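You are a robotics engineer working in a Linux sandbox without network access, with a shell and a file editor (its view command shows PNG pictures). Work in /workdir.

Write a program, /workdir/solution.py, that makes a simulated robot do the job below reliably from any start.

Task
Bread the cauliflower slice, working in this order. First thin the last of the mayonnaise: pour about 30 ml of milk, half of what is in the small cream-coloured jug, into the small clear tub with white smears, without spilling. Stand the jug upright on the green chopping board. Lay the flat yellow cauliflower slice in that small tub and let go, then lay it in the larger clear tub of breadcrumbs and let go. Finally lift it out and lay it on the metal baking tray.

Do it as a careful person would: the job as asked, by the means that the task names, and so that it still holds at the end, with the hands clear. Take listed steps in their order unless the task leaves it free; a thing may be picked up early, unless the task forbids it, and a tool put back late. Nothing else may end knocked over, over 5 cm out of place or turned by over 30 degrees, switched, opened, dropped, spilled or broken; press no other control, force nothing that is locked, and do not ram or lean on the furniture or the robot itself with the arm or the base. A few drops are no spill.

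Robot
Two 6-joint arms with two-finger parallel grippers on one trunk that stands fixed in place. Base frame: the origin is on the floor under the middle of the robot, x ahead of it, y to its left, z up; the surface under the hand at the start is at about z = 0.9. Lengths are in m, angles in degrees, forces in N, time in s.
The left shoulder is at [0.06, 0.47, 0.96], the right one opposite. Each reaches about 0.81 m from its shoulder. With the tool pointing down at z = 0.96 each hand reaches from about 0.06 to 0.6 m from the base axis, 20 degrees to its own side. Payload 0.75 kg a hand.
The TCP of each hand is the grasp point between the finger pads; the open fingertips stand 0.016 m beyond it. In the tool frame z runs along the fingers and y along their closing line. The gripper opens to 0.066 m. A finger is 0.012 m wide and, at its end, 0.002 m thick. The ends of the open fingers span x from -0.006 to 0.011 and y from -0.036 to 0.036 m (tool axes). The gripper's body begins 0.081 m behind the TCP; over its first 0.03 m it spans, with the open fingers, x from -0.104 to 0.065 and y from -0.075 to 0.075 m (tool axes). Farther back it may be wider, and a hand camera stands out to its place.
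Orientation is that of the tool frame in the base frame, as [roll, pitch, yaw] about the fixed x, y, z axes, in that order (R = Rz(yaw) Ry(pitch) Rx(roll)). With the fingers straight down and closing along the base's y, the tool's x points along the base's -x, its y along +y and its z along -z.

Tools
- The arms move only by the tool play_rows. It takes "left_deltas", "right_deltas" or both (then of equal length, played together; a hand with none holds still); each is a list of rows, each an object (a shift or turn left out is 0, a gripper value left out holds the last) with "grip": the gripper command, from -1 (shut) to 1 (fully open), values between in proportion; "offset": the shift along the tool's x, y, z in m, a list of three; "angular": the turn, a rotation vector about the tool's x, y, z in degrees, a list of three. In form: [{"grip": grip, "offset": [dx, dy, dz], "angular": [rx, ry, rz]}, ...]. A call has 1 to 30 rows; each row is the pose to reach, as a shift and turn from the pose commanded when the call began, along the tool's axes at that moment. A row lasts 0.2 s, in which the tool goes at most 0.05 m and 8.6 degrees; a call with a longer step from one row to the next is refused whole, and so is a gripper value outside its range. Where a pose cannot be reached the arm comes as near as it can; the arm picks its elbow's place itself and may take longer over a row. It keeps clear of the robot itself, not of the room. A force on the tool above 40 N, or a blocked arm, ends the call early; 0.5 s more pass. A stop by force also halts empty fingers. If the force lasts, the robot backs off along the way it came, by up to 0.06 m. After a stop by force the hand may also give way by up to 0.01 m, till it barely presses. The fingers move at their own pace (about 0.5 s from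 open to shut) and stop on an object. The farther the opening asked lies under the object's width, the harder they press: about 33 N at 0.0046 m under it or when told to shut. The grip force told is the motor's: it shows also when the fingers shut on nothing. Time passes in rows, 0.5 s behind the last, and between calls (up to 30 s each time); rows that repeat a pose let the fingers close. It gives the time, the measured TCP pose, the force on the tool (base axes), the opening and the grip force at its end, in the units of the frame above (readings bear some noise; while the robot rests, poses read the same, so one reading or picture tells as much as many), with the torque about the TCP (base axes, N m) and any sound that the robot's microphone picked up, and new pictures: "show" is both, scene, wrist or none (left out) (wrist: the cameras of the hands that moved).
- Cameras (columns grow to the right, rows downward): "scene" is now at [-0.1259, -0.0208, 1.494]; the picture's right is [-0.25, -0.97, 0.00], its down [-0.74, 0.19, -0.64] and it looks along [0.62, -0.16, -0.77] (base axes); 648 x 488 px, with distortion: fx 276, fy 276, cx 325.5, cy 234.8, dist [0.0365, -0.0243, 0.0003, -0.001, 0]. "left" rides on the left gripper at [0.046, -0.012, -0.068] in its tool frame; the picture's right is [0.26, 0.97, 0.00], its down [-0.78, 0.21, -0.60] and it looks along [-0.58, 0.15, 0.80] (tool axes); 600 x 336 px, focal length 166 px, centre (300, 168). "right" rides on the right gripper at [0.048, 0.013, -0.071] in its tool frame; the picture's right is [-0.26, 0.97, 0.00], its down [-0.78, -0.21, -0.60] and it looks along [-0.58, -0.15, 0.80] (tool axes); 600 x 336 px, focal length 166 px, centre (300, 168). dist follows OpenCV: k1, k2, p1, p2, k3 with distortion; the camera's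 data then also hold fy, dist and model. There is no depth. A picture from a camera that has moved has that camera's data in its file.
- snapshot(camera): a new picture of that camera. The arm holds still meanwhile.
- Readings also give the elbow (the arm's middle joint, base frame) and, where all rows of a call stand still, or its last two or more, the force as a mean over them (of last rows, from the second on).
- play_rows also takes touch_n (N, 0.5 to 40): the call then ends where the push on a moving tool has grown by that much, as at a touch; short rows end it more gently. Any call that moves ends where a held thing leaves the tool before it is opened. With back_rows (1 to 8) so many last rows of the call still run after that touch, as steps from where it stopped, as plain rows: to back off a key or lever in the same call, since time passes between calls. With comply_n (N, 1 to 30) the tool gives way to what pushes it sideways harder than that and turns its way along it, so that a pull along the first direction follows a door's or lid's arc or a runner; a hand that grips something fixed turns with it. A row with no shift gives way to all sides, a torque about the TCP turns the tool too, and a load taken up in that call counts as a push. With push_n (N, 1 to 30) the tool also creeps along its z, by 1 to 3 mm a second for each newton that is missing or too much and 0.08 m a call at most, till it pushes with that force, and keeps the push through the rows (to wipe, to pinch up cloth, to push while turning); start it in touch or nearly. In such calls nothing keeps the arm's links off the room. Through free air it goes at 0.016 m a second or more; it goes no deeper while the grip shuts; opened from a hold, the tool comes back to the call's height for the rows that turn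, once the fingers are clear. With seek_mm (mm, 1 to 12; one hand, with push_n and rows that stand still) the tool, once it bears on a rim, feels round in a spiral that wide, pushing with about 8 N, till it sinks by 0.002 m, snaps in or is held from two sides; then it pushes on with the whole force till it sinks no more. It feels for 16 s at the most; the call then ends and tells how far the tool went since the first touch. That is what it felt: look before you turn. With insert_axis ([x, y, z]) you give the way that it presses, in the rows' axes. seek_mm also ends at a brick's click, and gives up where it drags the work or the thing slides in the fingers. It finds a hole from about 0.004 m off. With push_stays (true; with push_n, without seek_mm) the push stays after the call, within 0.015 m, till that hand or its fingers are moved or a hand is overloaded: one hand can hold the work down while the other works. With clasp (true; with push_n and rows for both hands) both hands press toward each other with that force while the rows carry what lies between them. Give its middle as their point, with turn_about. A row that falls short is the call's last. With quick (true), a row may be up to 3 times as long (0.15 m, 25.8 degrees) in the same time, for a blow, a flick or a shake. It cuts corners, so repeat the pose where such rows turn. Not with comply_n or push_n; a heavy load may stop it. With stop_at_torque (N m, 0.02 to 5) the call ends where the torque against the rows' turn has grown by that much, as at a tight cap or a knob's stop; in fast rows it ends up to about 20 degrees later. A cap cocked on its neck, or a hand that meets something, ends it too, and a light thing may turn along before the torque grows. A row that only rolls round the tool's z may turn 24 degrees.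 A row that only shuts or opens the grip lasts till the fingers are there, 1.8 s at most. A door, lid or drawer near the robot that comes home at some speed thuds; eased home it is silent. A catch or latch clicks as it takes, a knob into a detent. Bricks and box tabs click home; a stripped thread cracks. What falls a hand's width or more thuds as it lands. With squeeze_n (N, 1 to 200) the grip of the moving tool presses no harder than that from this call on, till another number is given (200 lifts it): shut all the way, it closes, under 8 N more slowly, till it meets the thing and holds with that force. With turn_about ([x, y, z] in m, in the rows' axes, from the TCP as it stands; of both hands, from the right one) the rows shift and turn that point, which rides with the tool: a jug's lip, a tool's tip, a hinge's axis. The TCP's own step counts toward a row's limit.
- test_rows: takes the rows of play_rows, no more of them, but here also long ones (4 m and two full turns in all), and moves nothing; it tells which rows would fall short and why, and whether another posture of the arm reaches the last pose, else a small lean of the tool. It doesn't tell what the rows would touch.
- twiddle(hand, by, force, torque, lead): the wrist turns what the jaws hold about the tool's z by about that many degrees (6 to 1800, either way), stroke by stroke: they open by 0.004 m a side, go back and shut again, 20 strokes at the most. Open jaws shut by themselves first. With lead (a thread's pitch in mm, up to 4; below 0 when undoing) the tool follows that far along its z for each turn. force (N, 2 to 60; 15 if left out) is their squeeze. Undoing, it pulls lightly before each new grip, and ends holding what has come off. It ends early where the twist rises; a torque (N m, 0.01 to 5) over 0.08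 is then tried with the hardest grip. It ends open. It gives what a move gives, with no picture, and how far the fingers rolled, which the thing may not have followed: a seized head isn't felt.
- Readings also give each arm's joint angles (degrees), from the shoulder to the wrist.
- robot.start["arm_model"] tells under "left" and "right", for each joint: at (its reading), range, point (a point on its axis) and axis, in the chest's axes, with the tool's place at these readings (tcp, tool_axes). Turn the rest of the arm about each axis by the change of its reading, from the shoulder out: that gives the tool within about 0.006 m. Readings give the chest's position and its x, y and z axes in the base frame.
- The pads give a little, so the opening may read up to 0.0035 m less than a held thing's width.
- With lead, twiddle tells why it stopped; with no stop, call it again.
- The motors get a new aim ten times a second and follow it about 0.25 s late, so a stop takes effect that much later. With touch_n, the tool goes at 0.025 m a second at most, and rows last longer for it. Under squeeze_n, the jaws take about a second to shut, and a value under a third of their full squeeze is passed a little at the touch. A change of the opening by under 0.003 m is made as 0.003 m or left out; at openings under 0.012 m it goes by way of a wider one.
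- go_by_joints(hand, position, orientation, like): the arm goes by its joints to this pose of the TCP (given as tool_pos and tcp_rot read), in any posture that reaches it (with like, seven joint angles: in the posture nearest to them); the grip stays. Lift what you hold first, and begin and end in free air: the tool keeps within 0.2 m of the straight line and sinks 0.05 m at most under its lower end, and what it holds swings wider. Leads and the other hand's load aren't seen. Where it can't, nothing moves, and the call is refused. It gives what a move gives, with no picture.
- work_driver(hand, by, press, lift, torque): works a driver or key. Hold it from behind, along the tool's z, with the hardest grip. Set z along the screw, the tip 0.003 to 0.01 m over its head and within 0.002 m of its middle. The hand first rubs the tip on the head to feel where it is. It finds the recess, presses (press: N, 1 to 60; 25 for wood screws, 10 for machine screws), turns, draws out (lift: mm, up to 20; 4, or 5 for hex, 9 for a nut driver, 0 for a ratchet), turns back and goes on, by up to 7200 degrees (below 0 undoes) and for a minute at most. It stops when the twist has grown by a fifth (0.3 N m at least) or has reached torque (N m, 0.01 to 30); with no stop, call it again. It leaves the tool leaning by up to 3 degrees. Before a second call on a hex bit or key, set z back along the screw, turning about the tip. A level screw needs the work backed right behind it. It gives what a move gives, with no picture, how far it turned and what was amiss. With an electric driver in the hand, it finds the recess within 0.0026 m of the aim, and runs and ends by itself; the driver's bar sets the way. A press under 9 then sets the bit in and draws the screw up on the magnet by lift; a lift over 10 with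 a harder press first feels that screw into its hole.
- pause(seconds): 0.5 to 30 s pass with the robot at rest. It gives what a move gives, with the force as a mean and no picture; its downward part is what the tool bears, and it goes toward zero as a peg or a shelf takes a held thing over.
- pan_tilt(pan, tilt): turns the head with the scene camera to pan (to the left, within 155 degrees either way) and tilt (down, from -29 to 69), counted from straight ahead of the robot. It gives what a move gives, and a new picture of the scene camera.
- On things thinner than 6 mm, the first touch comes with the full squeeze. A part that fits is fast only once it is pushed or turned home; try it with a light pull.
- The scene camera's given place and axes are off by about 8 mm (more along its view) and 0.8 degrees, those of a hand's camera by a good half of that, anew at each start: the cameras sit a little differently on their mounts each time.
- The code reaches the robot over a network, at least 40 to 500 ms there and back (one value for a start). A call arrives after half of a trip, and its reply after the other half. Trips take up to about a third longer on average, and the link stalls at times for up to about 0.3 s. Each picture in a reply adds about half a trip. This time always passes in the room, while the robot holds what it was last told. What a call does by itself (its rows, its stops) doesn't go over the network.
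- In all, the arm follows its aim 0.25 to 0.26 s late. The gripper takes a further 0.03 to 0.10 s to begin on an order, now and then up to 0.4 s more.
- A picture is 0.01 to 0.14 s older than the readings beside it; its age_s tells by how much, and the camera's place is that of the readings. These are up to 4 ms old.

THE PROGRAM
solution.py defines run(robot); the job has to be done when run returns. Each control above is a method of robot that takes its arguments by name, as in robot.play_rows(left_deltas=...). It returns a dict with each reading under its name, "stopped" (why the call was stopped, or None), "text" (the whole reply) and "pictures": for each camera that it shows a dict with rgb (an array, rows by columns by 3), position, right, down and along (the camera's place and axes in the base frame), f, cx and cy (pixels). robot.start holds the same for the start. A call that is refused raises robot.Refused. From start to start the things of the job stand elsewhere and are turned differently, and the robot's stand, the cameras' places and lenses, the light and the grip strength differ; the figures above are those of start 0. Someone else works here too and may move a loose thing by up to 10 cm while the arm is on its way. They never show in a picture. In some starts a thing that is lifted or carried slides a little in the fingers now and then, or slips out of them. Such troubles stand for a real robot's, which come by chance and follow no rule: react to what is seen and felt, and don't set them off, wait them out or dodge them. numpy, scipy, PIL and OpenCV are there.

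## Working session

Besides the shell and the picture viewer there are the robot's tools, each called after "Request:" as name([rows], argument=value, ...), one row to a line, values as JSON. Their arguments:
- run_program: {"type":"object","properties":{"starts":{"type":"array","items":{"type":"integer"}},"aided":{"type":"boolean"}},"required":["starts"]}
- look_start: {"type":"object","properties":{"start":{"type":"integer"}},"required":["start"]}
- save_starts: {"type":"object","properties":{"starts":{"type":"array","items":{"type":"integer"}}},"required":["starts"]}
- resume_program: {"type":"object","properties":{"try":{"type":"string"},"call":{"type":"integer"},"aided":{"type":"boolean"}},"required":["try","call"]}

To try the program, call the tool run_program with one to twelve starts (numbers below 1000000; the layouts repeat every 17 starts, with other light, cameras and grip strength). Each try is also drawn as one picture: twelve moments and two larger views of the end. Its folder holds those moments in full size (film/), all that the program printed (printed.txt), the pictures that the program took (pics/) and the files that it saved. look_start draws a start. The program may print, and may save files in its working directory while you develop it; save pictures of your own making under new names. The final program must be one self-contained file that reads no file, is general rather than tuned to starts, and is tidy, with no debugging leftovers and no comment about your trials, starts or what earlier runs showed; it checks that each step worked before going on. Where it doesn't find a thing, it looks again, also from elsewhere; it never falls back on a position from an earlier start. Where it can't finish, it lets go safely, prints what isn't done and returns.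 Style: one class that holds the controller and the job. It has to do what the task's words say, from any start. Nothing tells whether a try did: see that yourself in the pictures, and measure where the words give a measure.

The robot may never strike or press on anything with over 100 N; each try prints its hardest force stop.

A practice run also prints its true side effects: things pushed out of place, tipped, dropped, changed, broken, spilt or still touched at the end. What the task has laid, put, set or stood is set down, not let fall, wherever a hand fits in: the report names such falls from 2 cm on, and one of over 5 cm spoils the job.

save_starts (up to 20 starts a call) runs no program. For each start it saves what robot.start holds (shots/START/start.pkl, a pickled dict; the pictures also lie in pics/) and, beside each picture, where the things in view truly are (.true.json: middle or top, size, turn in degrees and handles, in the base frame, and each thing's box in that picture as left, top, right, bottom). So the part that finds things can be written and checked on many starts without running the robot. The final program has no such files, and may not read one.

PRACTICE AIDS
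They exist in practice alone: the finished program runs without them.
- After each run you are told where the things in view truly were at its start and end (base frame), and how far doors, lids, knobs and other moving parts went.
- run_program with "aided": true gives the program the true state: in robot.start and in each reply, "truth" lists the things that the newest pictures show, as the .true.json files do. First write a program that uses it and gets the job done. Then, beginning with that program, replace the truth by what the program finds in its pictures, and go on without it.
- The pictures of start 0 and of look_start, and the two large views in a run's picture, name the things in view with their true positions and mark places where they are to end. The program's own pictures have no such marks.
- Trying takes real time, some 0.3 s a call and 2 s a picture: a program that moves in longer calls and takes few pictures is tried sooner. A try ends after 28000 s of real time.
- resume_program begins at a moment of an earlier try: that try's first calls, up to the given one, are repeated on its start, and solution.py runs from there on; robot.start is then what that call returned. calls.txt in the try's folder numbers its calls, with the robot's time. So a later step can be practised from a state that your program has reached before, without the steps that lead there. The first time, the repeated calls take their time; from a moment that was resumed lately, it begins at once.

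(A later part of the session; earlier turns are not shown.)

```bash
cd /workdir && cat p0.py p0b.py
```

```text
"""Bread a cauliflower slice: thin the mayonnaise with milk, then dip, crumb and tray the slice.

The arm's readings are some degrees off, so arm and cameras are first calibrated against the speckle of
the counter. Things are found by fitting their known shapes to the pictures. A place is (x, y, yaw), a
pose is (position, rotation matrix); lengths are in m and angles in degrees unless noted.
"""
from contextlib import suppress
from types import SimpleNamespace as Record

import cv2
import numpy as np
from scipy.interpolate import CubicSpline
from scipy.ndimage import (gaussian_filter1d, grey_closing, grey_opening, map_coordinates, maximum_filter,
                           maximum_filter1d, minimum_filter)
from scipy.optimize import least_squares
from scipy.spatial.transform import Rotation

COUNTER = 0.9
UP = np.array([0.0, 0.0, 1.0])

OPEN = 0.066
LEAST_OPENING = {"jug": 0.05, "slice": 0.042}   # below it, the thing is not between the fingers
GENTLE, FIRM = 7.5, 200                         # squeeze for the jug while upright, and while pouring
PAD = np.array([0.0025, 0, 0.003])              # where the jug's neck is held, in the tool's frame
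PINCH = np.array([0.0025, 0, 0.01])             # where the slice is held

JOINTS = [0, 1, 3, 4, 5, 6]                     # which of the seven readings are the arm's joints
PARKED = np.array([-30, -20, 90, 0, 108, 0.0])
DOWNWARD = np.array([20, 70, 0, 90.0])          # the four middle joints with the tool pointing down
LOOKOUTS = np.array([[57, 22, 55, -4, 99, 46], [40, 6, 76, 0, 97, -30], [9, -4, 87, 2, 106, 9],
                     [48, 4, 75, 12, 92, -50], [25, 0, 85, 0, 100, 60], [70, 15, 65, 0, 100, 0.0]])

DOSE = 30                                       # ml
POUR_HEADING = 172                              # the jug's mouth faces the head's camera
TILT_STEP = 1.0
TILTS = np.array([55, 60, 64, 68, 70, 72, 74, 76, 78, 80, 82, 84, 86, 90, 100])
KEPT = np.array([166, 141, 119, 96.5, 86, 75.5, 65.5, 56, 46.5, 38, 30, 22.5, 16, 9.5, 1])  # ml at each tilt


# ---------------------------------------------------------------- geometry

def unit(v):
    v = np.asarray(v, float)
    return v / np.maximum(np.linalg.norm(v, axis=-1, keepdims=True), 1e-12)


def turn(vector):
    """Rotation matrix of a rotation vector in radians."""
    return cv2.Rodrigues(np.asarray(vector, float))[0]


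def turn_vector(matrix):
    return Rotation.from_matrix(matrix).as_rotvec()


def yawed(degrees):
    return turn(np.radians(degrees) * UP)


def wrap(degrees, period=360.0):
    return (degrees + period / 2) % period - period / 2


def heading(v):
    return float(np.degrees(np.arctan2(v[1], v[0])))


def tool_axes(azimuth, pitch):
    """Tool frame that points toward `azimuth`, `pitch` below the level, and closes level."""
    return yawed(azimuth) @ turn([0, np.radians(90 + pitch), 0])


def read_arm(start, hand):
    """An arm's joints and tool in the base frame."""
    model, chest = start["arm_model"][hand], np.array(start["chest axes"]).T
    origin = np.array(start["chest position"])
    return Record(zero=np.array(model["at"])[JOINTS], limits=np.array(model["range"])[JOINTS],
                  axes=unit(np.array(model["axis"])[JOINTS] @ chest.T),
                  points=np.array(model["point"])[JOINTS] @ chest.T + origin,
                  tcp=chest @ model["tcp"] + origin,
                  frame=Rotation.from_matrix(chest @ np.array(model["tool_axes"]).T).as_matrix())


def forward(arm, q):
    """TCP, tool axes, and each joint's axis and point, at the joint angles q."""
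    R, t = np.eye(3), np.zeros(3)
    axes, points = np.empty((6, 3)), np.empty((6, 3))
    for i in range(6):
        axes[i], points[i] = R @ arm.axes[i], R @ arm.points[i] + t
        R = R @ turn(arm.axes[i] * np.radians(q[i] - arm.zero[i]))
        t = points[i] - R @ arm.points[i]
    return R @ arm.tcp + t, R @ arm.frame, axes, points


def inverse(arm, p, R, q):
    """Joint angles near q that give the pose, and how far off it they stay."""
    q = np.array(q, float)
    for _ in range(40):
        tcp, frame, axes, points = forward(arm, q)
        error = np.r_[p - tcp, 0.2 * turn_vector(R @ frame.T)]
        if np.linalg.norm(error) < 3e-5:
            break
        J = np.r_[np.cross(axes, tcp - points).T, 0.2 * axes.T]
        step = np.degrees(np.linalg.solve(J.T @ J + 1e-5 * np.eye(6), J.T @ error))
        q = np.clip(q + step * min(1, 20 / np.abs(step).max()), *arm.limits.T)
    return q, np.linalg.norm(error)


# ---------------------------------------------------------------- cameras

def camera(picture):
    """A picture with its camera's pose and lens, and a mask of the pixels that may be used."""
    axes = np.array([picture["right"], picture["down"], picture["along"]], float).T
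    return Record(rgb=np.asarray(picture["rgb"]), p=np.array(picture["position"], float),
                  R=Rotation.from_matrix(axes).as_matrix(),
                  f=np.array([picture["f"], picture.get("fy", picture["f"])], float),
                  c=np.array([picture["cx"], picture["cy"]], float) - 0.5,
                  dist=np.array(picture.get("dist", np.zeros(5)), float),
                  free=np.ones(np.shape(picture["rgb"])[:2], np.float32))


def placed(cam, p, R):
    return Record(**{**vars(cam), "p": p, "R": R})


def nudged(cam, change):
    """The camera shifted and turned a little along its own axes."""
    return placed(cam, cam.p + cam.R @ change[:3], cam.R @ turn(change[3:6]))


def project(cam, points):
    local = (np.asarray(points, float) - cam.p) @ cam.R
    depth = np.maximum(local[..., 2], 1e-3)
    x, y = local[..., 0] / depth, local[..., 1] / depth
    if cam.dist.any():
        k1, k2, p1, p2, k3 = cam.dist
        r = np.minimum(x * x + y * y, 2.5)
        gain = 1 + r * (k1 + r * (k2 + r * k3))
        x, y = (x * gain + 2 * p1 * x * y + p2 * (r + 2 * x * x),
                y * gain + 2 * p2 * x * y + p1 * (r + 2 * y * y))
    return np.stack([x, y], -1) * cam.f + cam.c


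def on_level(cam, pixels, z):
    """Where the pixels' rays meet the level plane at height z."""
    flat = (np.asarray(pixels, float) - cam.c) / cam.f
    if cam.dist.any():
        flat = cv2.undistortPoints(flat.reshape(-1, 1, 2), np.eye(3), cam.dist).reshape(flat.shape)
    rays = np.concatenate([flat, np.ones(flat.shape[:-1] + (1,))], -1) @ cam.R.T
    return cam.p + rays * ((z - cam.p[2]) / rays[..., 2:])


def in_view(cam, pixels, margin=2):
    size = np.array(cam.rgb.shape[1::-1])
    return np.all((pixels > margin) & (pixels < size - 1 - margin), axis=-1)


def sample(image, pixels):
    return map_coordinates(image, [pixels[..., 1], pixels[..., 0]], order=1, mode="nearest")


def plan_view(cam, low, high, z, step):
    """The picture redrawn on a level grid (rows along x), what of it is seen, and the grid."""
    x, y = np.meshgrid(np.arange(low[0], high[0], step), np.arange(low[1], high[1], step),
                       indexing="ij")
    grid = np.stack([x, y, np.full_like(x, z)], -1)
    pixels = project(cam, grid).astype(np.float32)
    rgb = cv2.remap(cam.rgb, pixels[..., 0], pixels[..., 1], cv2.INTER_LINEAR)
    return rgb.astype(np.float32), in_view(cam, pixels, 1) & (sample(cam.free, pixels) > 0.5), grid


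def blur(image, sigma):
    return cv2.GaussianBlur(np.asarray(image, np.float32), (0, 0), sigma)


def grain(cam, low, high, step):
    """The counter's speckle in plan view, evened out in contrast."""
    rgb, seen, grid = plan_view(cam, low, high, COUNTER, step)
    light = np.log(rgb.mean(2) + 10)
    speckle = blur(light, 0.0016 / step) - blur(light, 0.005 / step)
    speckle /= np.sqrt(blur(speckle ** 2, 0.008 / step) + 0.012 ** 2)
    smooth = blur(rgb, 0.003 / step)
    seen &= (smooth.mean(2) > 45) & (np.ptp(smooth, axis=2) < 0.28 * smooth.max(2))
    seen &= np.linalg.norm(grid - cam.p, axis=-1) < 3 * (cam.p[2] - COUNTER)
    return (speckle * seen).astype(np.float32), seen, grid


def match_counter(cam, scene, reach):
    """Pixels of the hand's and of the scene camera that show the same spots of the counter."""
    step, half = 0.0015, 14
    radius = int(reach / step)
    size = 1.6 * (cam.p[2] - COUNTER) + reach + 0.03
    ours, seen, grid = grain(cam, cam.p - size, cam.p + size, step)
    theirs = grain(scene, cam.p - size, cam.p + size, step)[0]
    whole = cv2.blur(seen.astype(np.float32), (2 * half + 1,) * 2) > 0.85
    edge, pairs = half + radius, []
    for i in range(edge, len(ours) - edge, 14):
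        for j in range(edge, ours.shape[1] - edge, 14):
            if not whole[i, j]:
                continue
            fit = cv2.matchTemplate(theirs[i - edge:i + edge + 1, j - edge:j + edge + 1],
                                    ours[i - half:i + half + 1, j - half:j + half + 1], cv2.TM_CCORR)
            a, b = np.unravel_index(fit.argmax(), fit.shape)
            if fit[a, b] > 0.33 * (2 * half + 1) ** 2 and 0 < min(a, b) and max(a, b) < 2 * radius:
                shift = np.array([a + summit(fit[a - 1:a + 2, b]), b + summit(fit[a, b - 1:b + 2]), radius])
                pairs.append([grid[i, j], grid[i, j] + (shift - radius) * step])
    if len(pairs) < 12:
        return None
    pairs = np.array(pairs)
    agree = cv2.findHomography(pairs[:, 0, :2] * 1000, pairs[:, 1, :2] * 1000, cv2.RANSAC, 1.2)[1]
    if agree is None or agree.sum() < 12:
        return None
    pairs = pairs[agree.ravel() > 0]
    pairs = pairs[::len(pairs) // 80 + 1]
    return project(cam, pairs[:, 0]), project(scene, pairs[:, 1])


def summit(three):
    """Offset of a parabola's top from the middle of three values."""
    return 0.5 * (three[0] - three[2]) / min(three[0] - 2 * three[1] + three[2], -1e-9)


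def outward(cam, points, normals):
    """Pixels of outline points, and the directions in the picture across the outline."""
    local = (points - cam.p) @ cam.R
    across = normals @ cam.R
    across = across - local * ((across * local).sum(-1) / (local * local).sum(-1))[..., None]
    return project(cam, points), unit(across[..., :2])


def find_edges(image, pixels, across, reach):
    """The steepest fall of the image near each pixel along `across`: its place and height."""
    offsets = np.arange(-reach - 0.75, reach + 0.76, 0.25)
    values = sample(image, pixels[:, None] + offsets[:, None] * across[:, None])
    fall = values[:, :-6] - values[:, 6:]
    best = (fall * (1 - 0.3 * (offsets[3:-3] / reach) ** 2)).argmax(1)
    return pixels + offsets[best + 3, None] * across, fall[np.arange(len(best)), best]


# ---------------------------------------------------------------- shapes

# Corners of one finger and of the gripper's body, in the tool's frame.
FINGER = np.array([[-0.0023, 0, 0.016], [0.0073, 0, 0.016], [0.0073, 0.003, 0.016], [0.0145, 0.0165, -0.018],
                   [0.018, 0.034, -0.036], [0.02, 0.04, -0.05], [-0.027, 0.04, -0.066],
                   [-0.027, 0.006, -0.05]])
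HAND = np.array([[-0.104, 0.075, -0.081], [0.065, 0.075, -0.081], [0.02, 0.073, -0.05],
                 [0.015, 0.047, -0.018]])


def finger_outline(opening):
    """Points of both fingertips' outline as the hand's camera sees it, with inward normals."""
    points, normals = [], []
    for side in (1, -1):
        y = side * opening / 2
        edges = [([-0.0034, y + side * 0.0003, 0.013], [-0.0184, y + side * 0.0044, -0.029], 12),
                 ([-0.0007, y, 0.016], [0.0057, y, 0.016], 5),
                 ([0.0077, y + side * 0.0037, 0.014], [0.0124, y + side * 0.0126, -0.008], 10)]
        for start, end, count in edges:
            inward = np.cross(np.subtract(end, start), np.subtract(start, [0.05, 0.013, -0.071]))
            inward *= np.sign(inward @ (np.array([0.001, y + side * 0.002, 0.006]) - start))
            points.append(np.linspace(start, end, count))
            normals.append(np.tile(unit(inward), (count, 1)))
    return np.vstack(points), np.vstack(normals)


# The jug's frame has its origin under the middle of the foot and x toward the handle.
JUG_HEIGHTS = np.array([0, 0.008, 0.02, 0.028, 0.035, 0.042, 0.05, 0.062, 0.072, 0.082, 0.091, 0.1])
JUG_RADII = np.array([272, 304, 341, 364, 376, 373, 356, 328, 305, 294, 300, 308]) * 1e-4
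JUG_WALL = np.c_[JUG_RADII, 0 * JUG_RADII, JUG_HEIGHTS]
JUG_NECK = np.array([0, 0, 0.083])
SPOUT = 0.0077
HANDLE = np.array([[0.0353, 0.0826], [0.0466, 0.0868], [0.0624, 0.0824], [0.0712, 0.0704],
                   [0.0705, 0.0567], [0.059, 0.0393], [0.0438, 0.0295]])
HANDLE_BAR = np.array([0.0038, 0.0073])


def jug_radius(z, angle=0.0):
    """Outer radius of the jug at height z; the handle is at angle 0, the spout opposite."""
    spout = np.exp(-(wrap(np.degrees(angle) + 180) / 20) ** 2) * np.clip((z - 0.076) / 0.024, 0, 1)
    return np.interp(z, JUG_HEIGHTS, JUG_RADII) + SPOUT * spout


def jug_outline(eye):
    """Points of the jug's outline as seen from `eye`, and their normals, all in the jug's frame."""
    def surface(z, a):
        return np.stack([jug_radius(z, a) * np.cos(a), jug_radius(z, a) * np.sin(a), z + 0 * a], -1)

    z = np.linspace(0.004, 0.096, 20)
    slope = (jug_radius(z + 0.004) - jug_radius(z - 0.004)) / 0.008
    half = np.arccos(np.clip((jug_radius(z) + slope * (eye[2] - z)) / np.hypot(*eye[:2]), -1, 1))
    points, normals = [], []
    for a in np.arctan2(eye[1], eye[0]) + np.array([half, -half]):
        points.append(surface(z, a))
        normals.append(np.c_[np.cos(a), np.sin(a), -slope])
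    a = np.linspace(0, 2 * np.pi, 32, endpoint=False)
    for level, side in ((0.0, -1), (0.1, 1)):
        ring = surface(level, a)
        normal = np.cross(surface(level, a + 0.05) - surface(level, a - 0.05), ring - eye)
        points.append(ring)
        normals.append(normal * np.sign((normal * (unit(ring * [1, 1, 0]) + side * UP)).sum(1))[:, None])
    curve = CubicSpline(np.linspace(0, 1, len(HANDLE)), np.insert(HANDLE, 1, 0, axis=1))
    share = np.linspace(0.03, 0.97, 22)
    middle, along = curve(share), unit(curve(share, 1))
    normal = unit(np.cross(along, middle - eye))
    bar = HANDLE_BAR[[0, 1, 0]]
    for side in (1, -1):
        points.append(middle + side * bar * unit(bar * normal))
        normals.append(side * normal)
    return np.vstack(points), unit(np.vstack(normals))


def against_body(eye, points):
    """Which points of the jug have its body before or behind them."""
    line = points[:, None] + np.linspace(-0.1, 0.1, 51)[:, None] * unit(eye - points)[:, None]
    z, radius = line[..., 2], np.linalg.norm(line[..., :2], axis=-1)
    return ((np.abs(z - 0.05) < 0.0495) & (radius < jug_radius(z) - 0.001)).any(1)


def edge_profiles(cam, pixels, across, offsets):
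    """How much each pixel, shifted by the offsets along `across`, looks like a plain thing's edge."""
    image = cam.rgb.astype(np.float32)
    rows = pixels[:, None] + offsets[:, None] * across[:, None]
    values = sum(cv2.remap(image, (rows + t * across[:, None, ::-1] * [1, -1]).astype(np.float32), None,
                           cv2.INTER_LINEAR) for t in (-1.5, 0, 1.5)) / 3
    fall = -gaussian_filter1d(values, 2.5, axis=1, order=1, mode="nearest") * 10
    size = np.linalg.norm(fall, axis=2) * np.where(fall.sum(2) > 0, 1, 0.6)
    return size / (maximum_filter1d(size, 13, axis=1) + 0.08 * (values.mean(2) + 30))


def fit_jug(cams, pose_of, guess, spread, reaches=(10, 5, 3)):
    """Fit the parameters of pose_of to the jug's outline; gives them and how well it fits (0 to 1)."""
    def outline(cam, x):
        p, R = pose_of(x)
        points, normals = jug_outline((cam.p - p) @ R)
        return outward(cam, points @ R.T + p, normals @ R.T) + (points,)

    x, random = np.array(guess, float), np.random.default_rng(0)
    for reach in reaches:
        offsets = np.arange(-reach, reach + 0.1, 0.25)
        profiles, slopes = [], []
        for cam in cams:
            pixels, across, points = outline(cam, x)
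            p, R = pose_of(x)
            clear = in_view(cam, pixels, 3) & (sample(cam.free, pixels) > 0.5)
            eye = (cam.p - p) @ R
            clear &= ~against_body(eye, points) & (np.linalg.norm(points - eye, axis=1) > 0.045)
            moved = np.array([outline(cam, x + 0.01 * change)[0] - pixels for change in np.diag(spread)])
            slopes.append((moved * across).sum(2).T[clear] * 100)
            profiles.append(edge_profiles(cam, pixels, across, offsets)[clear])
        profiles, slopes = np.vstack(profiles), np.vstack(slopes)
        if len(slopes) < 20:
            return x, 0.0
        soft = gaussian_filter1d(profiles, 0.4 * reach, axis=1)
        soft[:, [0, -1]] = soft.mean()

        def score(shifts, table=soft, caution=0.25):
            columns = np.clip(np.round((shifts @ slopes.T + reach) * 4).astype(int), 0, len(offsets) - 1)
            return (table[np.arange(len(slopes)), columns].sum(-1)
                    - caution * ((shifts + (x - guess) / spread) ** 2).sum(-1))

        cover = np.linalg.inv(slopes.T @ slopes / len(slopes) / (0.3 * reach) ** 2 + np.eye(len(x)))
        shifts = random.multivariate_normal(0 * x, cover, 3000) * random.random((3000, 1)) * 1.5
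        shifts = shifts[np.argsort(-score(shifts))[:24]]
        for size in np.geomspace(0.4, 0.03, 14):
            steps = random.multivariate_normal(0 * x, cover, (24, 20)) * size * (np.arange(20) > 0)[:, None]
            shifts += steps[np.arange(24), score(shifts[:, None] + steps).argmax(1)]
        best = shifts[score(shifts).argmax()]
        x = x + best * spread
    return x, score(best, profiles, 0) / len(slopes)


def standing(x, z=COUNTER):
    """Pose of an upright thing from x, y, yaw and, where given, an error of height."""
    return np.array([x[0], x[1], z + sum(x[3:])]), yawed(x[2])



# ---------------------------------------------------------------- finding things

# Outlines from above, as superellipses: half length and width, power, and the height they lie at.
BOARD = Record(size=(0.15, 0.1), power=12, z=COUNTER + 0.007)
TRAY = Record(size=(0.195, 0.135), power=12, z=COUNTER + 0.012)
BELLY = Record(size=(0.042, 0.035), power=2, z=COUNTER + 0.04)
SLICE = Record(size=(0.057, 0.029), power=4, z=COUNTER + 0.012)
SMALL_TUB = Record(size=(0.076, 0.075), power=2.55, z=COUNTER + 0.038)
POOL = Record(size=(0.0575, 0.057), power=2.55, z=COUNTER + 0.005)
CRUMB_TUB = Record(size=(0.1005, 0.1074), power=2.55, z=COUNTER + 0.051)
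CRUMBS = Record(size=(0.077, 0.08), power=2.55, z=COUNTER + 0.007)
WORK = np.array([[0.12, -0.85], [0.98, 0.62]])


def beyond(shape, offsets):
    """How far points, given in a flat shape's own axes, lie outside its outline."""
    u = np.abs(offsets[..., :2]) / shape.size + 1e-6
    level = (u ** shape.power).sum(-1) ** (1 / shape.power)
    return (level - 1) / np.linalg.norm((u / level[..., None]) ** (shape.power - 1) / shape.size, axis=-1)


def outside(shape, place, points):
    """The same for points in the base frame and the shape at place = (x, y, yaw)."""
    return beyond(shape, (np.asarray(points)[..., :2] - place[:2]) @ yawed(place[2])[:2, :2])


def tones(cam, area, z, step):
    """Plan view as lightness, yellowness and redness against the counter's grey."""
    rgb, seen, grid = plan_view(cam, *area, z, step)
    red, green, blue = np.moveaxis(blur(rgb, 0.0015 / step) / cam.grey, 2, 0)
    light = (red + green + blue) / 3 + 0.1
    return Record(light=light, yellow=((red + green) / 2 - blue) / light, red=(red - green) / light,
                  seen=seen, grid=grid, step=step)


def search(plan, pitch, *layers):
    """The place (x, y, yaw) that scores best, and the score.

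    A layer is (evidence, shape, bands). Each band (from, to, weight) along the shape's outline
    adds its mean evidence times its weight.
    """
    half = int(max(np.hypot(*shape.size) + 0.03 for _, shape, _ in layers) / plan.step)
    offsets = (np.stack(np.mgrid[:2 * half + 1, :2 * half + 1], -1) - half) * plan.step

    def best(yaw):
        scores = 0
        for evidence, shape, bands in layers:
            distance, template = outside(shape, (0, 0, yaw), offsets), 0
            for low, high, weight in bands:
                band = np.clip(np.minimum(distance - low, high - distance) / plan.step + 0.5, 0, 1)
                template = template + band * weight / band.sum()
            scores = scores + cv2.matchTemplate(np.pad(evidence, half).astype(np.float32),
                                                template.astype(np.float32), cv2.TM_CCORR)
        i, j = np.add(np.unravel_index(scores[1:-1, 1:-1].argmax(), np.subtract(scores.shape, 2)), 1)
        shift = np.array([summit(scores[i - 1:i + 2, j]), summit(scores[i, j - 1:j + 2])])
        return np.r_[plan.grid[i, j, :2] + np.clip(shift, -1, 1) * plan.step, yaw], scores[i, j]

    yaw = max(np.arange(0, 180, pitch), key=lambda yaw: best(yaw)[1])
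    for span in (0.6 * pitch, 0.25 * pitch):
        yaw += span * np.clip(summit([best(yaw + k * span)[1] for k in (-1, 0, 1)]), -1, 1)
    return best(yaw)


def ramp(values, low, high):
    return np.clip((values - low) / (high - low), 0, 1)


def around(place, radius):
    return np.array([place[:2] - radius, place[:2] + radius])


def see_board(cams, area):
    """The board: a green rectangle."""
    plan = tones(cams[0], area, BOARD.z, 0.004)
    green = ramp(plan.yellow, 0.1, 0.2) * ramp(plan.red, 0.09, 0.05)
    green = np.where(plan.seen & (plan.light > 0.55), green, 0.4)
    return search(plan, 10, (green, BOARD, [(-0.06, 0, 1), (0, 0.02, -0.8)]))


def see_tray(cams, area):
    """The tray: grey like the counter, but with brown stains."""
    plan = tones(cams[0], area, TRAY.z, 0.004)
    plain = (plan.light > 0.5) & (plan.light < 1.15) & plan.seen
    brown = np.where(plain, blur(plan.yellow + plan.red, 0.8), 1)
    stains = ramp(brown - minimum_filter(blur(brown, 1.2), 15), 0.07, 0.11) * (brown < 0.45)
    return search(plan, 10, (grey_closing(stains, 11), TRAY, [(-0.12, 0, 1), (0, 0.03, -0.5)]))


def see_slice(cams, area, z=SLICE.z):
    """The slice: yellow with a golden tinge."""
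    plan = tones(cams[0], area, z, 0.001 if np.ptp(area, axis=0).max() < 0.25 else 0.003)
    near = int(0.015 / plan.step)
    golden = ramp(maximum_filter(blur(plan.red, near / 5), 2 * near), 0.03, 0.07)
    golden *= ramp(maximum_filter(plan.light, near), 0.8, 1.1) * ramp(plan.red - 0.6 * plan.yellow, 0.08, 0)
    fits = []
    for least in (0.13, 0.23):
        yellow = np.where(plan.seen, ramp(plan.yellow, least, least + 0.14) * golden, 0.4)
        fits.append(search(plan, 12, (yellow, SLICE, [(-0.02, 0, 1), (0, 0.012, -1)])))
    return max(fits, key=lambda fit: fit[1])


def rim_layer(cams, area, shape):
    """A clear tub shows by its rim: a pale, bluish ridge."""
    ridges, views = 0, 0
    for cam in cams:
        plan = tones(cam, area, shape.z, 0.002)
        glint = np.log(plan.light) - 2 * plan.yellow
        clear = minimum_filter(plan.seen & (plan.light > 0.5) & (plan.yellow < 0.2), 7)
        ridges = ridges + np.clip((glint - blur(glint, 4)) / 0.06, -1, 1) * clear
        views = views + clear
    bands = [(-0.008, -0.002, 0.6), (0.001, 0.007, -0.3), (-0.017, -0.011, -0.3)]
    return plan, (ridges / np.maximum(views, 1), shape, bands)


def see_small_tub(cams, area):
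    """The small tub: a rim, and under it the pool of milk once there is one."""
    plan = tones(cams[0], area, POOL.z, 0.002)
    plain = plan.seen & (plan.light > 0.6) & (plan.yellow < 0.15)
    white = np.where(plain, ramp(grey_opening(plan.light, 5), 1.5, 1.8), 0.3)
    return search(plan, 12, rim_layer(cams, area, SMALL_TUB)[1],
                  (white, POOL, [(-0.03, -0.001, 0.5), (0.002, 0.012, -0.5)]))


def see_crumb_tub(cams, area):
    """The large tub: a bright, grainy, yellowish heap with a rim over it."""
    plan = tones(cams[0], area, CRUMBS.z, 0.003)
    bright = grey_closing(plan.light, 5)
    grainy = ramp(bright, 1.2, 1.45) * ramp(maximum_filter(bright - plan.light, 7), 0.04, 0.12) * plan.seen
    grainy *= ramp(grey_closing(plan.yellow, 5), -0.02, 0.05)
    fits = []
    for _ in range(3):
        heap, score = search(plan, 30, (grainy, CRUMBS, [(-0.05, 0, 1), (0.005, 0.025, -1)]))
        grainy = grainy * (outside(CRUMBS, heap, plan.grid) > 0)
        close, layer = rim_layer(cams, around(heap, 0.15), CRUMB_TUB)
        place, rim = search(close, 12, layer)
        fits.append((place, rim + max(score, 0) / 2 * (np.linalg.norm(place[:2] - heap[:2]) < 0.03)))
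        if fits[-1][1] > 0.75:
            break
    return max(fits, key=lambda fit: fit[1])


def see_jug(cams, area):
    """Try the jug's outline on the brightest plain patches."""
    plan = tones(cams[0], area, BELLY.z, 0.003)
    cream = ramp(grey_opening(plan.light, 7), 1.25, 1.55) * (plan.yellow < 0.25) * plan.seen
    fits = []
    for _ in range(3):
        patch = search(plan, 30, (cream, BELLY, [(-0.03, 0, 1), (0.004, 0.02, -0.6)]))[0]
        cream = cream * (outside(BELLY, patch, plan.grid) > 0.02)
        fits += [fit_jug(cams, standing, np.r_[patch[:2], yaw], np.array([0.015, 0.015, 35]))
                 for yaw in (0, 90, 180, -90)]
        if max(fit[1] for fit in fits) > 0.65:
            break
    return max(fits, key=lambda fit: fit[1])


def tub_floor(cam, tub):
    """Lightness of the spots on the small tub's floor."""
    plan = tones(cam, around(tub, 0.05), COUNTER + 0.004, 0.002)
    return plan.light[np.linalg.norm(plan.grid[..., :2] - tub[:2], axis=-1) < 0.045]


# Each thing's finder, and the least score at which it is believed.
FINDERS = {"jug": (see_jug, 0.68), "small tub": (see_small_tub, 0.5), "crumb tub": (see_crumb_tub, 0.6),
           "board": (see_board, 0.55), "tray": (see_tray, 0.55), "slice": (see_slice, 0.55)}
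```

```bash
cd /workdir && cat p1.py
```

```text
class Cook:
    """The controller and the job. The right arm does the work; the left one keeps out of the way."""

    def __init__(self, robot):
        self.robot = robot
        self.now = robot.start
        self.arm = read_arm(robot.start, "right")
        self.shoulder = self.arm.points[1]
        self.aim = self.joints()            # the joint angles last asked for
        self.way = np.zeros(6)              # the direction in which each joint moved last
        self.drag = np.zeros((2, 6))        # lag that was learnt, for either direction
        self.error = np.zeros(18)           # joint offsets, arm's foot, fingers, hand camera
        self.scene_error = np.zeros(6)      # shift and turn of the head's camera
        self.map = None                     # the head's picture of the counter, with the arms aside
        self.mount = None                   # the hand's camera in the tool's frame, as it is told
        self.hand_grey = None               # the counter's colour in that camera
        self.views, self.fingers = [], []   # what the calibration rests on
        self.places = {}                    # where each thing was seen last
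        self.holds = self.held = None       # the name of the held thing, its pose in the tool's frame
        self.first_drop = None              # the jug's tilt at which the milk began to run

    # ------------------------------------------------------------ the arm

    def read_pose(self):
        return (np.array(self.now["right_tool_pos"]),
                Rotation.from_euler("xyz", self.now["right_tcp_rot"], degrees=True).as_matrix())

    def joints(self):
        """The joint angles as read, made finer by the reading of the tool's pose."""
        return inverse(self.arm, *self.read_pose(), np.array(self.now["right_joint angles"])[JOINTS])[0]

    def pose(self, q=None, error=None):
        """Where the tool truly is."""
        error = self.error if error is None else error
        p, R = forward(self.arm, (self.joints() if q is None else q) + error[:6])[:2]
        return p + error[6:9] + R @ error[9:12], R

    def solve(self, p, R, q):
        """Joint readings near q at which the tool truly has this pose, or None."""
        q, miss = inverse(self.arm, p - self.error[6:9] - R @ self.error[9:12], R, q + self.error[:6])
        q = q - self.error[:6]
        inside = np.all(np.abs(q - self.arm.limits.mean(1)) < np.ptp(self.arm.limits, axis=1) / 2 - 4)
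        return q if miss < 3e-4 and inside and q[2] > 14 else None

    def trace(self, poses, q=None, step=0.02, angle=4.0):
        """Joint path from q straight through the poses, or None where the arm can't follow."""
        path, q = [], self.joints() if q is None else q
        p, R = self.pose(q)
        for goal, frame in poses:
            swing = turn_vector(frame @ R.T)
            count = int(max(np.linalg.norm(goal - p) / step, np.degrees(np.linalg.norm(swing)) / angle)) + 1
            for share in np.arange(1, count + 1) / count:
                after = self.solve(p + share * (goal - p), turn(share * swing) @ R, q)
                if after is None or np.abs(after - q).max() > 22:
                    return None
                q = after
                path.append(q)
            p, R = goal, frame

    def lag(self, q, way):
        """How far friction and weight keep each joint from its aim when it has moved this way."""
        points = forward(self.arm, q)[3]
        reach = np.linalg.norm((points[5] - points[1])[:2])
        return np.where(way < 0, self.drag[0] + [0.1, 0.1 + 5 * reach, 1.0, 0, 0, 0],
                        self.drag[1] + [-0.1, 1.8 * reach - 0.7, 0.05, 0, 0, 0])

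    def play(self, aims):
        """Send aims of the joints as rows; tells whether they ran to their end."""
        steps, last = [], self.aim
        for aim in aims:
            (p0, R0), (p1, R1) = forward(self.arm, last)[:2], forward(self.arm, aim)[:2]
            parts = int(max(np.linalg.norm(p1 - p0) / 0.04,
                            np.degrees(np.linalg.norm(turn_vector(R1 @ R0.T))) / 7.5)) + 1
            steps += [last + (aim - last) * k / parts for k in range(1, parts + 1)]
            last = aim
        for first in range(0, len(steps), 30):
            p0, R0 = forward(self.arm, self.aim)[:2]
            rows = []
            for aim in steps[first:first + 30]:
                p, R = forward(self.arm, aim)[:2]
                rows.append({"offset": (R0.T @ (p - p0)).tolist(),
                             "angular": np.degrees(turn_vector(R0.T @ R)).tolist()})
                self.aim = aim
            self.now = self.robot.play_rows(right_deltas=rows)
            if self.now["stopped"]:
                self.aim, self.way = self.joints(), np.zeros(6)
                self.note("STOP", self.now["stopped"], self.now["right_ft_force"], self.now["right_opening"], self.joints().round())
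                self.check_hold()
                self.swing(self.joints())
                return False
            self.check_hold()
        return True

    def follow(self, path, free):
        """Run along a joint path, each joint aimed ahead by its lag, which it learns in free air."""
        last, aims, run = self.joints(), [], np.zeros(6)
        behind = last - self.aim
        for q in path:
            moving = np.abs(q - last) > 0.15
            way = np.where(moving, np.sign(q - last), self.way)
            run = np.where(way == self.way, run, 0) + moving * np.abs(q - last)
            self.way, last = way, np.where(moving, q, last)
            behind = np.where(moving, self.lag(q, way), behind)
            behind[3:] = 0
            aims.append(q - behind)
        done = self.play(aims)
        if done and free:
            miss = np.clip(self.joints() - path[-1], -0.8, 0.8)
            for j in (1, 2):
                self.drag[int(self.way[j] > 0), j] += 0.5 * miss[j] * (run[j] > 1.5)
        return done

    def move(self, *poses, step=0.02, angle=4.0, within=None, free=True):
        """Go straight through the poses, and settle `within` that distance of the last one.

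        In free air, the joints' friction alone can set off a stop: then the arm goes on more slowly.
        """
        for _ in range(3):
            path = self.trace(poses, None, step, angle)
            if path is None:
                raise RuntimeError("a place that the arm needs is out of its reach")
            if self.follow(path, free) or not free:
                if within:
                    self.settle(*poses[-1], within)
                return
            at = self.pose()[0]
            detours = [np.linalg.norm(at - a[0]) + np.linalg.norm(at - b[0]) - np.linalg.norm(a[0] - b[0])
                       for a, b in zip([self.pose(path[0]), *poses], poses)]
            poses, step, angle = poses[np.argmin(detours):], step / 2, angle / 2
        raise RuntimeError("the arm is held up")

    def settle(self, p, R, within):
        """Work shoulder and elbow onto the pose, and give the wrist the time to get there by itself."""
        for _ in range(10):
            q = self.joints()
            goal = self.solve(p, R, q)
            if goal is None:
                break
            miss = (goal - q) * [0, 1, 1, 0, 0, 0]
            self.note("  it", (goal - q).round(2), (q - self.aim).round(2), self.way[:3], np.round((self.pose()[0] - p) * 1000, 1))
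            if np.linalg.norm(self.pose(q + miss)[0] - self.pose(q)[0]) < within:
                if np.abs(goal - q)[3:5].max() < 0.8:
                    break
                miss *= 0
            way = np.sign(miss) * (np.abs(miss) > 0.5 * np.abs(miss).max())
            aim = np.where(way == self.way, self.aim + miss, goal - self.lag(goal, way) - 0.4 * way)
            aim = np.where(way == 0, self.aim, aim)
            self.way = np.where(way == 0, self.way, way)
            self.play([aim])
        self.note("settled", _, np.round((self.pose()[0] - p) * 1000, 1))

    def swing(self, q):
        """Go through free air by the joints to the posture q."""
        if q is None:
            raise RuntimeError("a place that the arm needs is out of its reach")
        p, R = forward(self.arm, q)[:2]
        self.now = self.robot.go_by_joints(
            hand="right", position=p.tolist(), like=np.insert(q, 2, 0).tolist(),
            orientation=Rotation.from_matrix(R).as_euler("xyz", degrees=True).tolist())
        stopped, self.way = self.now["stopped"], np.zeros(6)
        self.aim = self.joints() if stopped else inverse(self.arm, p, R, self.joints())[0]
        self.check_hold()
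        if stopped:
            self.note("STOP", stopped, self.now["right_ft_force"], self.now["right_opening"], self.joints().round())
            raise RuntimeError("the arm is held up")

    def bend_wrist_down(self):
        """High over the counter, bring the wrist from its pouring side back to the usual one."""
        if self.joints()[4] < 0:
            self.rise()
            for bend in (-40, 40):
                self.swing(np.array([30, -10, 80, -75, bend, 75.0]))

    def rise(self, height=COUNTER + 0.17):
        """Lift the tool as it is turned, drawing it in where the arm is too short for that."""
        p, R = self.pose()
        inward = unit((self.shoulder - p) * [1, 1, 0])
        for draw in np.arange(0, 0.2, 0.02):
            goal = p + (height - p[2]) * UP + draw * inward
            path = self.trace([(goal, R)])
            if p[2] < height - 0.01 and path is not None and path[-1][2] > 35:
                return self.move((goal, R), step=0.012)

    def grip(self, opening, rows=1, **options):
        row = {"grip": float(np.clip(2 * opening / OPEN - 1, -1, 1))}
        self.now = self.robot.play_rows(right_deltas=[row] * rows, **options)
        return self.now["right_opening"]

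    def release(self, *openings):
        """Open step by step, with the arm so aimed that it neither sinks nor rises as it comes free."""
        self.holds = None
        for opening in openings:
            q, self.way = self.joints(), np.zeros(6)
            self.play([q - 0.6 * self.lag(q, -np.ones(6)) - 0.4 * self.lag(q, np.ones(6))])
            self.note("eased", self.pose()[0][2].round(4), self.now["right_ft_force"])
            self.grip(opening, rows=2)
            self.note("opened", self.pose()[0][2].round(4), self.now["right_opening"])

    def take(self, name, p, R):
        """Note that the fingers hold this thing, which now has this pose."""
        at, frame = self.pose()
        self.holds, self.held = name, (frame.T @ (p - at), frame.T @ R)

    def held_pose(self):
        p, R = self.pose()
        return p + R @ self.held[0], R @ self.held[1]

    def holding(self, p, R):
        """The tool's pose that gives the held thing this pose."""
        frame = R @ self.held[1].T
        return p - frame @ self.held[0], frame

    def check_hold(self):
        """Raise if what the fingers should hold has left them."""
        slipped = self.holds == "slice" and "left the tool" in str(self.now["stopped"])
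        if slipped or self.holds and self.now["right_opening"] < LEAST_OPENING[self.holds]:
            name, self.holds = self.holds, None
            raise RuntimeError(f"the {name} is not in the fingers")

    # ------------------------------------------------------------ cameras and calibration

    def scene(self):
        cam = nudged(camera(self.robot.snapshot(camera="scene")["pictures"]["scene"]), self.scene_error)
        cam.grey = self.map.grey
        return cam

    def look(self, learn=False):
        """A picture of the hand's camera, in its true place. It can also improve the calibration."""
        cam = camera(self.robot.snapshot(camera="right")["pictures"]["right"])
        if self.mount is None:
            p, R = self.read_pose()
            self.mount = placed(cam, R.T @ (cam.p - p), R.T @ cam.R)
        view = Record(cam=cam, q=self.joints(), opening=self.now["right_opening"])
        if learn:
            self.learn_from(view)
        cam = self.hand_camera(view)
        cam.free, cam.grey = self.beside_fingers(view), self.hand_grey
        return cam

    def learn_from(self, view):
        """Add a view of the hand's camera to the calibration, if it matches the map of the counter."""
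        if len(self.fingers) < 4 and view.opening > OPEN - 0.002:
            self.find_fingers(view)
        before = self.error, self.scene_error
        for reach in 0.06, 0.009:
            view.pairs = match_counter(self.hand_camera(view), nudged(self.map, self.scene_error), reach)
            if view.pairs is None:
                self.note("no match", reach)
                self.error, self.scene_error = before
                return
            self.calibrate(self.views + [view])
        view.grey = [np.median(sample(blur(layer, 2), view.pairs[0])) for layer in cv2.split(view.cam.rgb)]
        self.views.append(view)
        self.hand_grey = np.median([view.grey for view in self.views], axis=0)

    def hand_camera(self, view, error=None):
        error = self.error if error is None else error
        p, R = self.pose(view.q, error)
        mount = nudged(self.mount, error[12:])
        return placed(view.cam, p + R @ mount.p, R @ mount.R)

    def beside_fingers(self, view):
        """Mask of the picture's part that the fingers don't hide."""
        mount = nudged(self.mount, self.error[12:])
        free = np.ones(view.cam.rgb.shape[:2], np.uint8)
        for side in (1, -1):
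            corners = FINGER.copy()
            corners[:, 1] = side * (corners[:, 1] + view.opening / 2)
            cv2.fillConvexPoly(free, cv2.convexHull(project(mount, corners).astype(np.int32)), 0)
        return cv2.erode(free, np.ones((7, 7), np.uint8)).astype(np.float32)

    def find_fingers(self, view):
        """Measure the fingertips' outline: it tells how the camera sits on the hand."""
        image = np.log(blur(view.cam.rgb.mean(2), 0.6) + 15)
        points, normals = finger_outline(view.opening)
        across = outward(self.mount, points, normals)[1]
        steps = np.arange(-0.015, 0.0151, 0.001)
        shifts = np.stack(np.meshgrid(steps, steps, steps), -1).reshape(-1, 1, 3)
        pixels = project(self.mount, points - shifts)
        contrast = sample(image, pixels - 2 * across) - sample(image, pixels + 2 * across)
        pixels = pixels[np.minimum(contrast, 0.5).mean(1).argmax()]
        edges, fall = find_edges(np.exp(image), pixels, across, 2.5)
        good = fall > 15
        if good.mean() > 0.6:
            self.fingers.append((points[good], edges[good], across[good]))

    def calibrate(self, views):
        """Find the errors of the arm and the cameras that make all their pictures agree."""
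        spread = np.r_[[2.5] * 6, 0.003, 0.003, 0.002, [0.002] * 3, [0.004] * 3, [0.008] * 3,
                       [0.008] * 3, [0.014] * 3]

        def misfit(x):
            scene, mount = nudged(self.map, x[18:]), nudged(self.mount, x[12:18])
            parts = [x / spread]
            for view in views:
                gap = (on_level(self.hand_camera(view, x[:18]), view.pairs[0], COUNTER)
                       - on_level(scene, view.pairs[1], COUNTER))
                parts.append(gap[:, :2].ravel() / 0.005)
            for points, edges, across in self.fingers:
                parts.append(((project(mount, points) - edges) * across).sum(1) / 0.6)
            return np.concatenate(parts)

        result = least_squares(misfit, np.r_[self.error, self.scene_error], x_scale=spread,
                               loss="soft_l1", max_nfev=12)
        self.error, self.scene_error = result.x[:18], result.x[18:]
        self.note("calib", len(views), len(views[-1].pairs[0]), len(self.fingers), np.round(result.x[:6], 1), np.round(result.x[6:15] * 1000, 1), np.round(result.x[18:21] * 1000, 1), np.round(np.sqrt(np.mean(result.fun ** 2)), 2))

    def survey(self):
        """Clear the head's view, map the counter and calibrate the arm against that map."""
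        self.robot.go_by_joints(hand="left", position=[0.29, 0.6, 1.18], orientation=[180, 0, -150])
        self.swing(PARKED)
        self.now = self.robot.pan_tilt(pan=-9, tilt=47)
        self.map = camera(self.now["pictures"]["scene"])
        rgb, seen, _ = plan_view(self.map, (0.22, -0.6), (0.52, 0.5), COUNTER, 0.003)
        self.map.grey = np.median(blur(rgb, 2)[seen], axis=0)
        if self.see("tray", [self.map]) is not None:
            pixels = np.moveaxis(np.indices(self.map.free.shape)[::-1], 0, -1)
            self.map.free *= outside(TRAY, self.places["tray"], on_level(self.map, pixels, TRAY.z)) > 0
        for q in LOOKOUTS:
            self.swing(q)
            self.look(learn=True)
            if len(self.views) >= 3:
                return
        raise RuntimeError("the cameras' pictures of the counter don't match")

    def see(self, name, cams, area=WORK, **options):
        """The place (x, y, yaw) of a thing in these pictures, or None."""
        finder, least = FINDERS[name]
        place, score = finder(cams, area, **options)
        self.note("see", name, place.round(3), round(float(score), 2))
        unmoved = name in self.places and np.linalg.norm(place[:2] - self.places[name][:2]) < 0.015
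        if score < least * (0.5 if unmoved and name != "jug" else 1):
            return None
        self.places[name] = place
        return place

    def find(self, name):
        """Where a thing is now. If need be, the arm swings aside and the hand's camera looks too."""
        place = self.see(name, [self.scene()])
        for waist in (10, 65, 35, 0 if self.holds else -25):
            if place is None:
                self.rise()
                self.swing(np.r_[waist, self.joints()[1:]])
                cams = [self.scene(), self.look()]
                place = self.see(name, cams)
                place = self.see(name, cams[::-1]) if place is None else place
        if place is None:
            raise RuntimeError(f"the {name} is nowhere to be seen")
        return place
```

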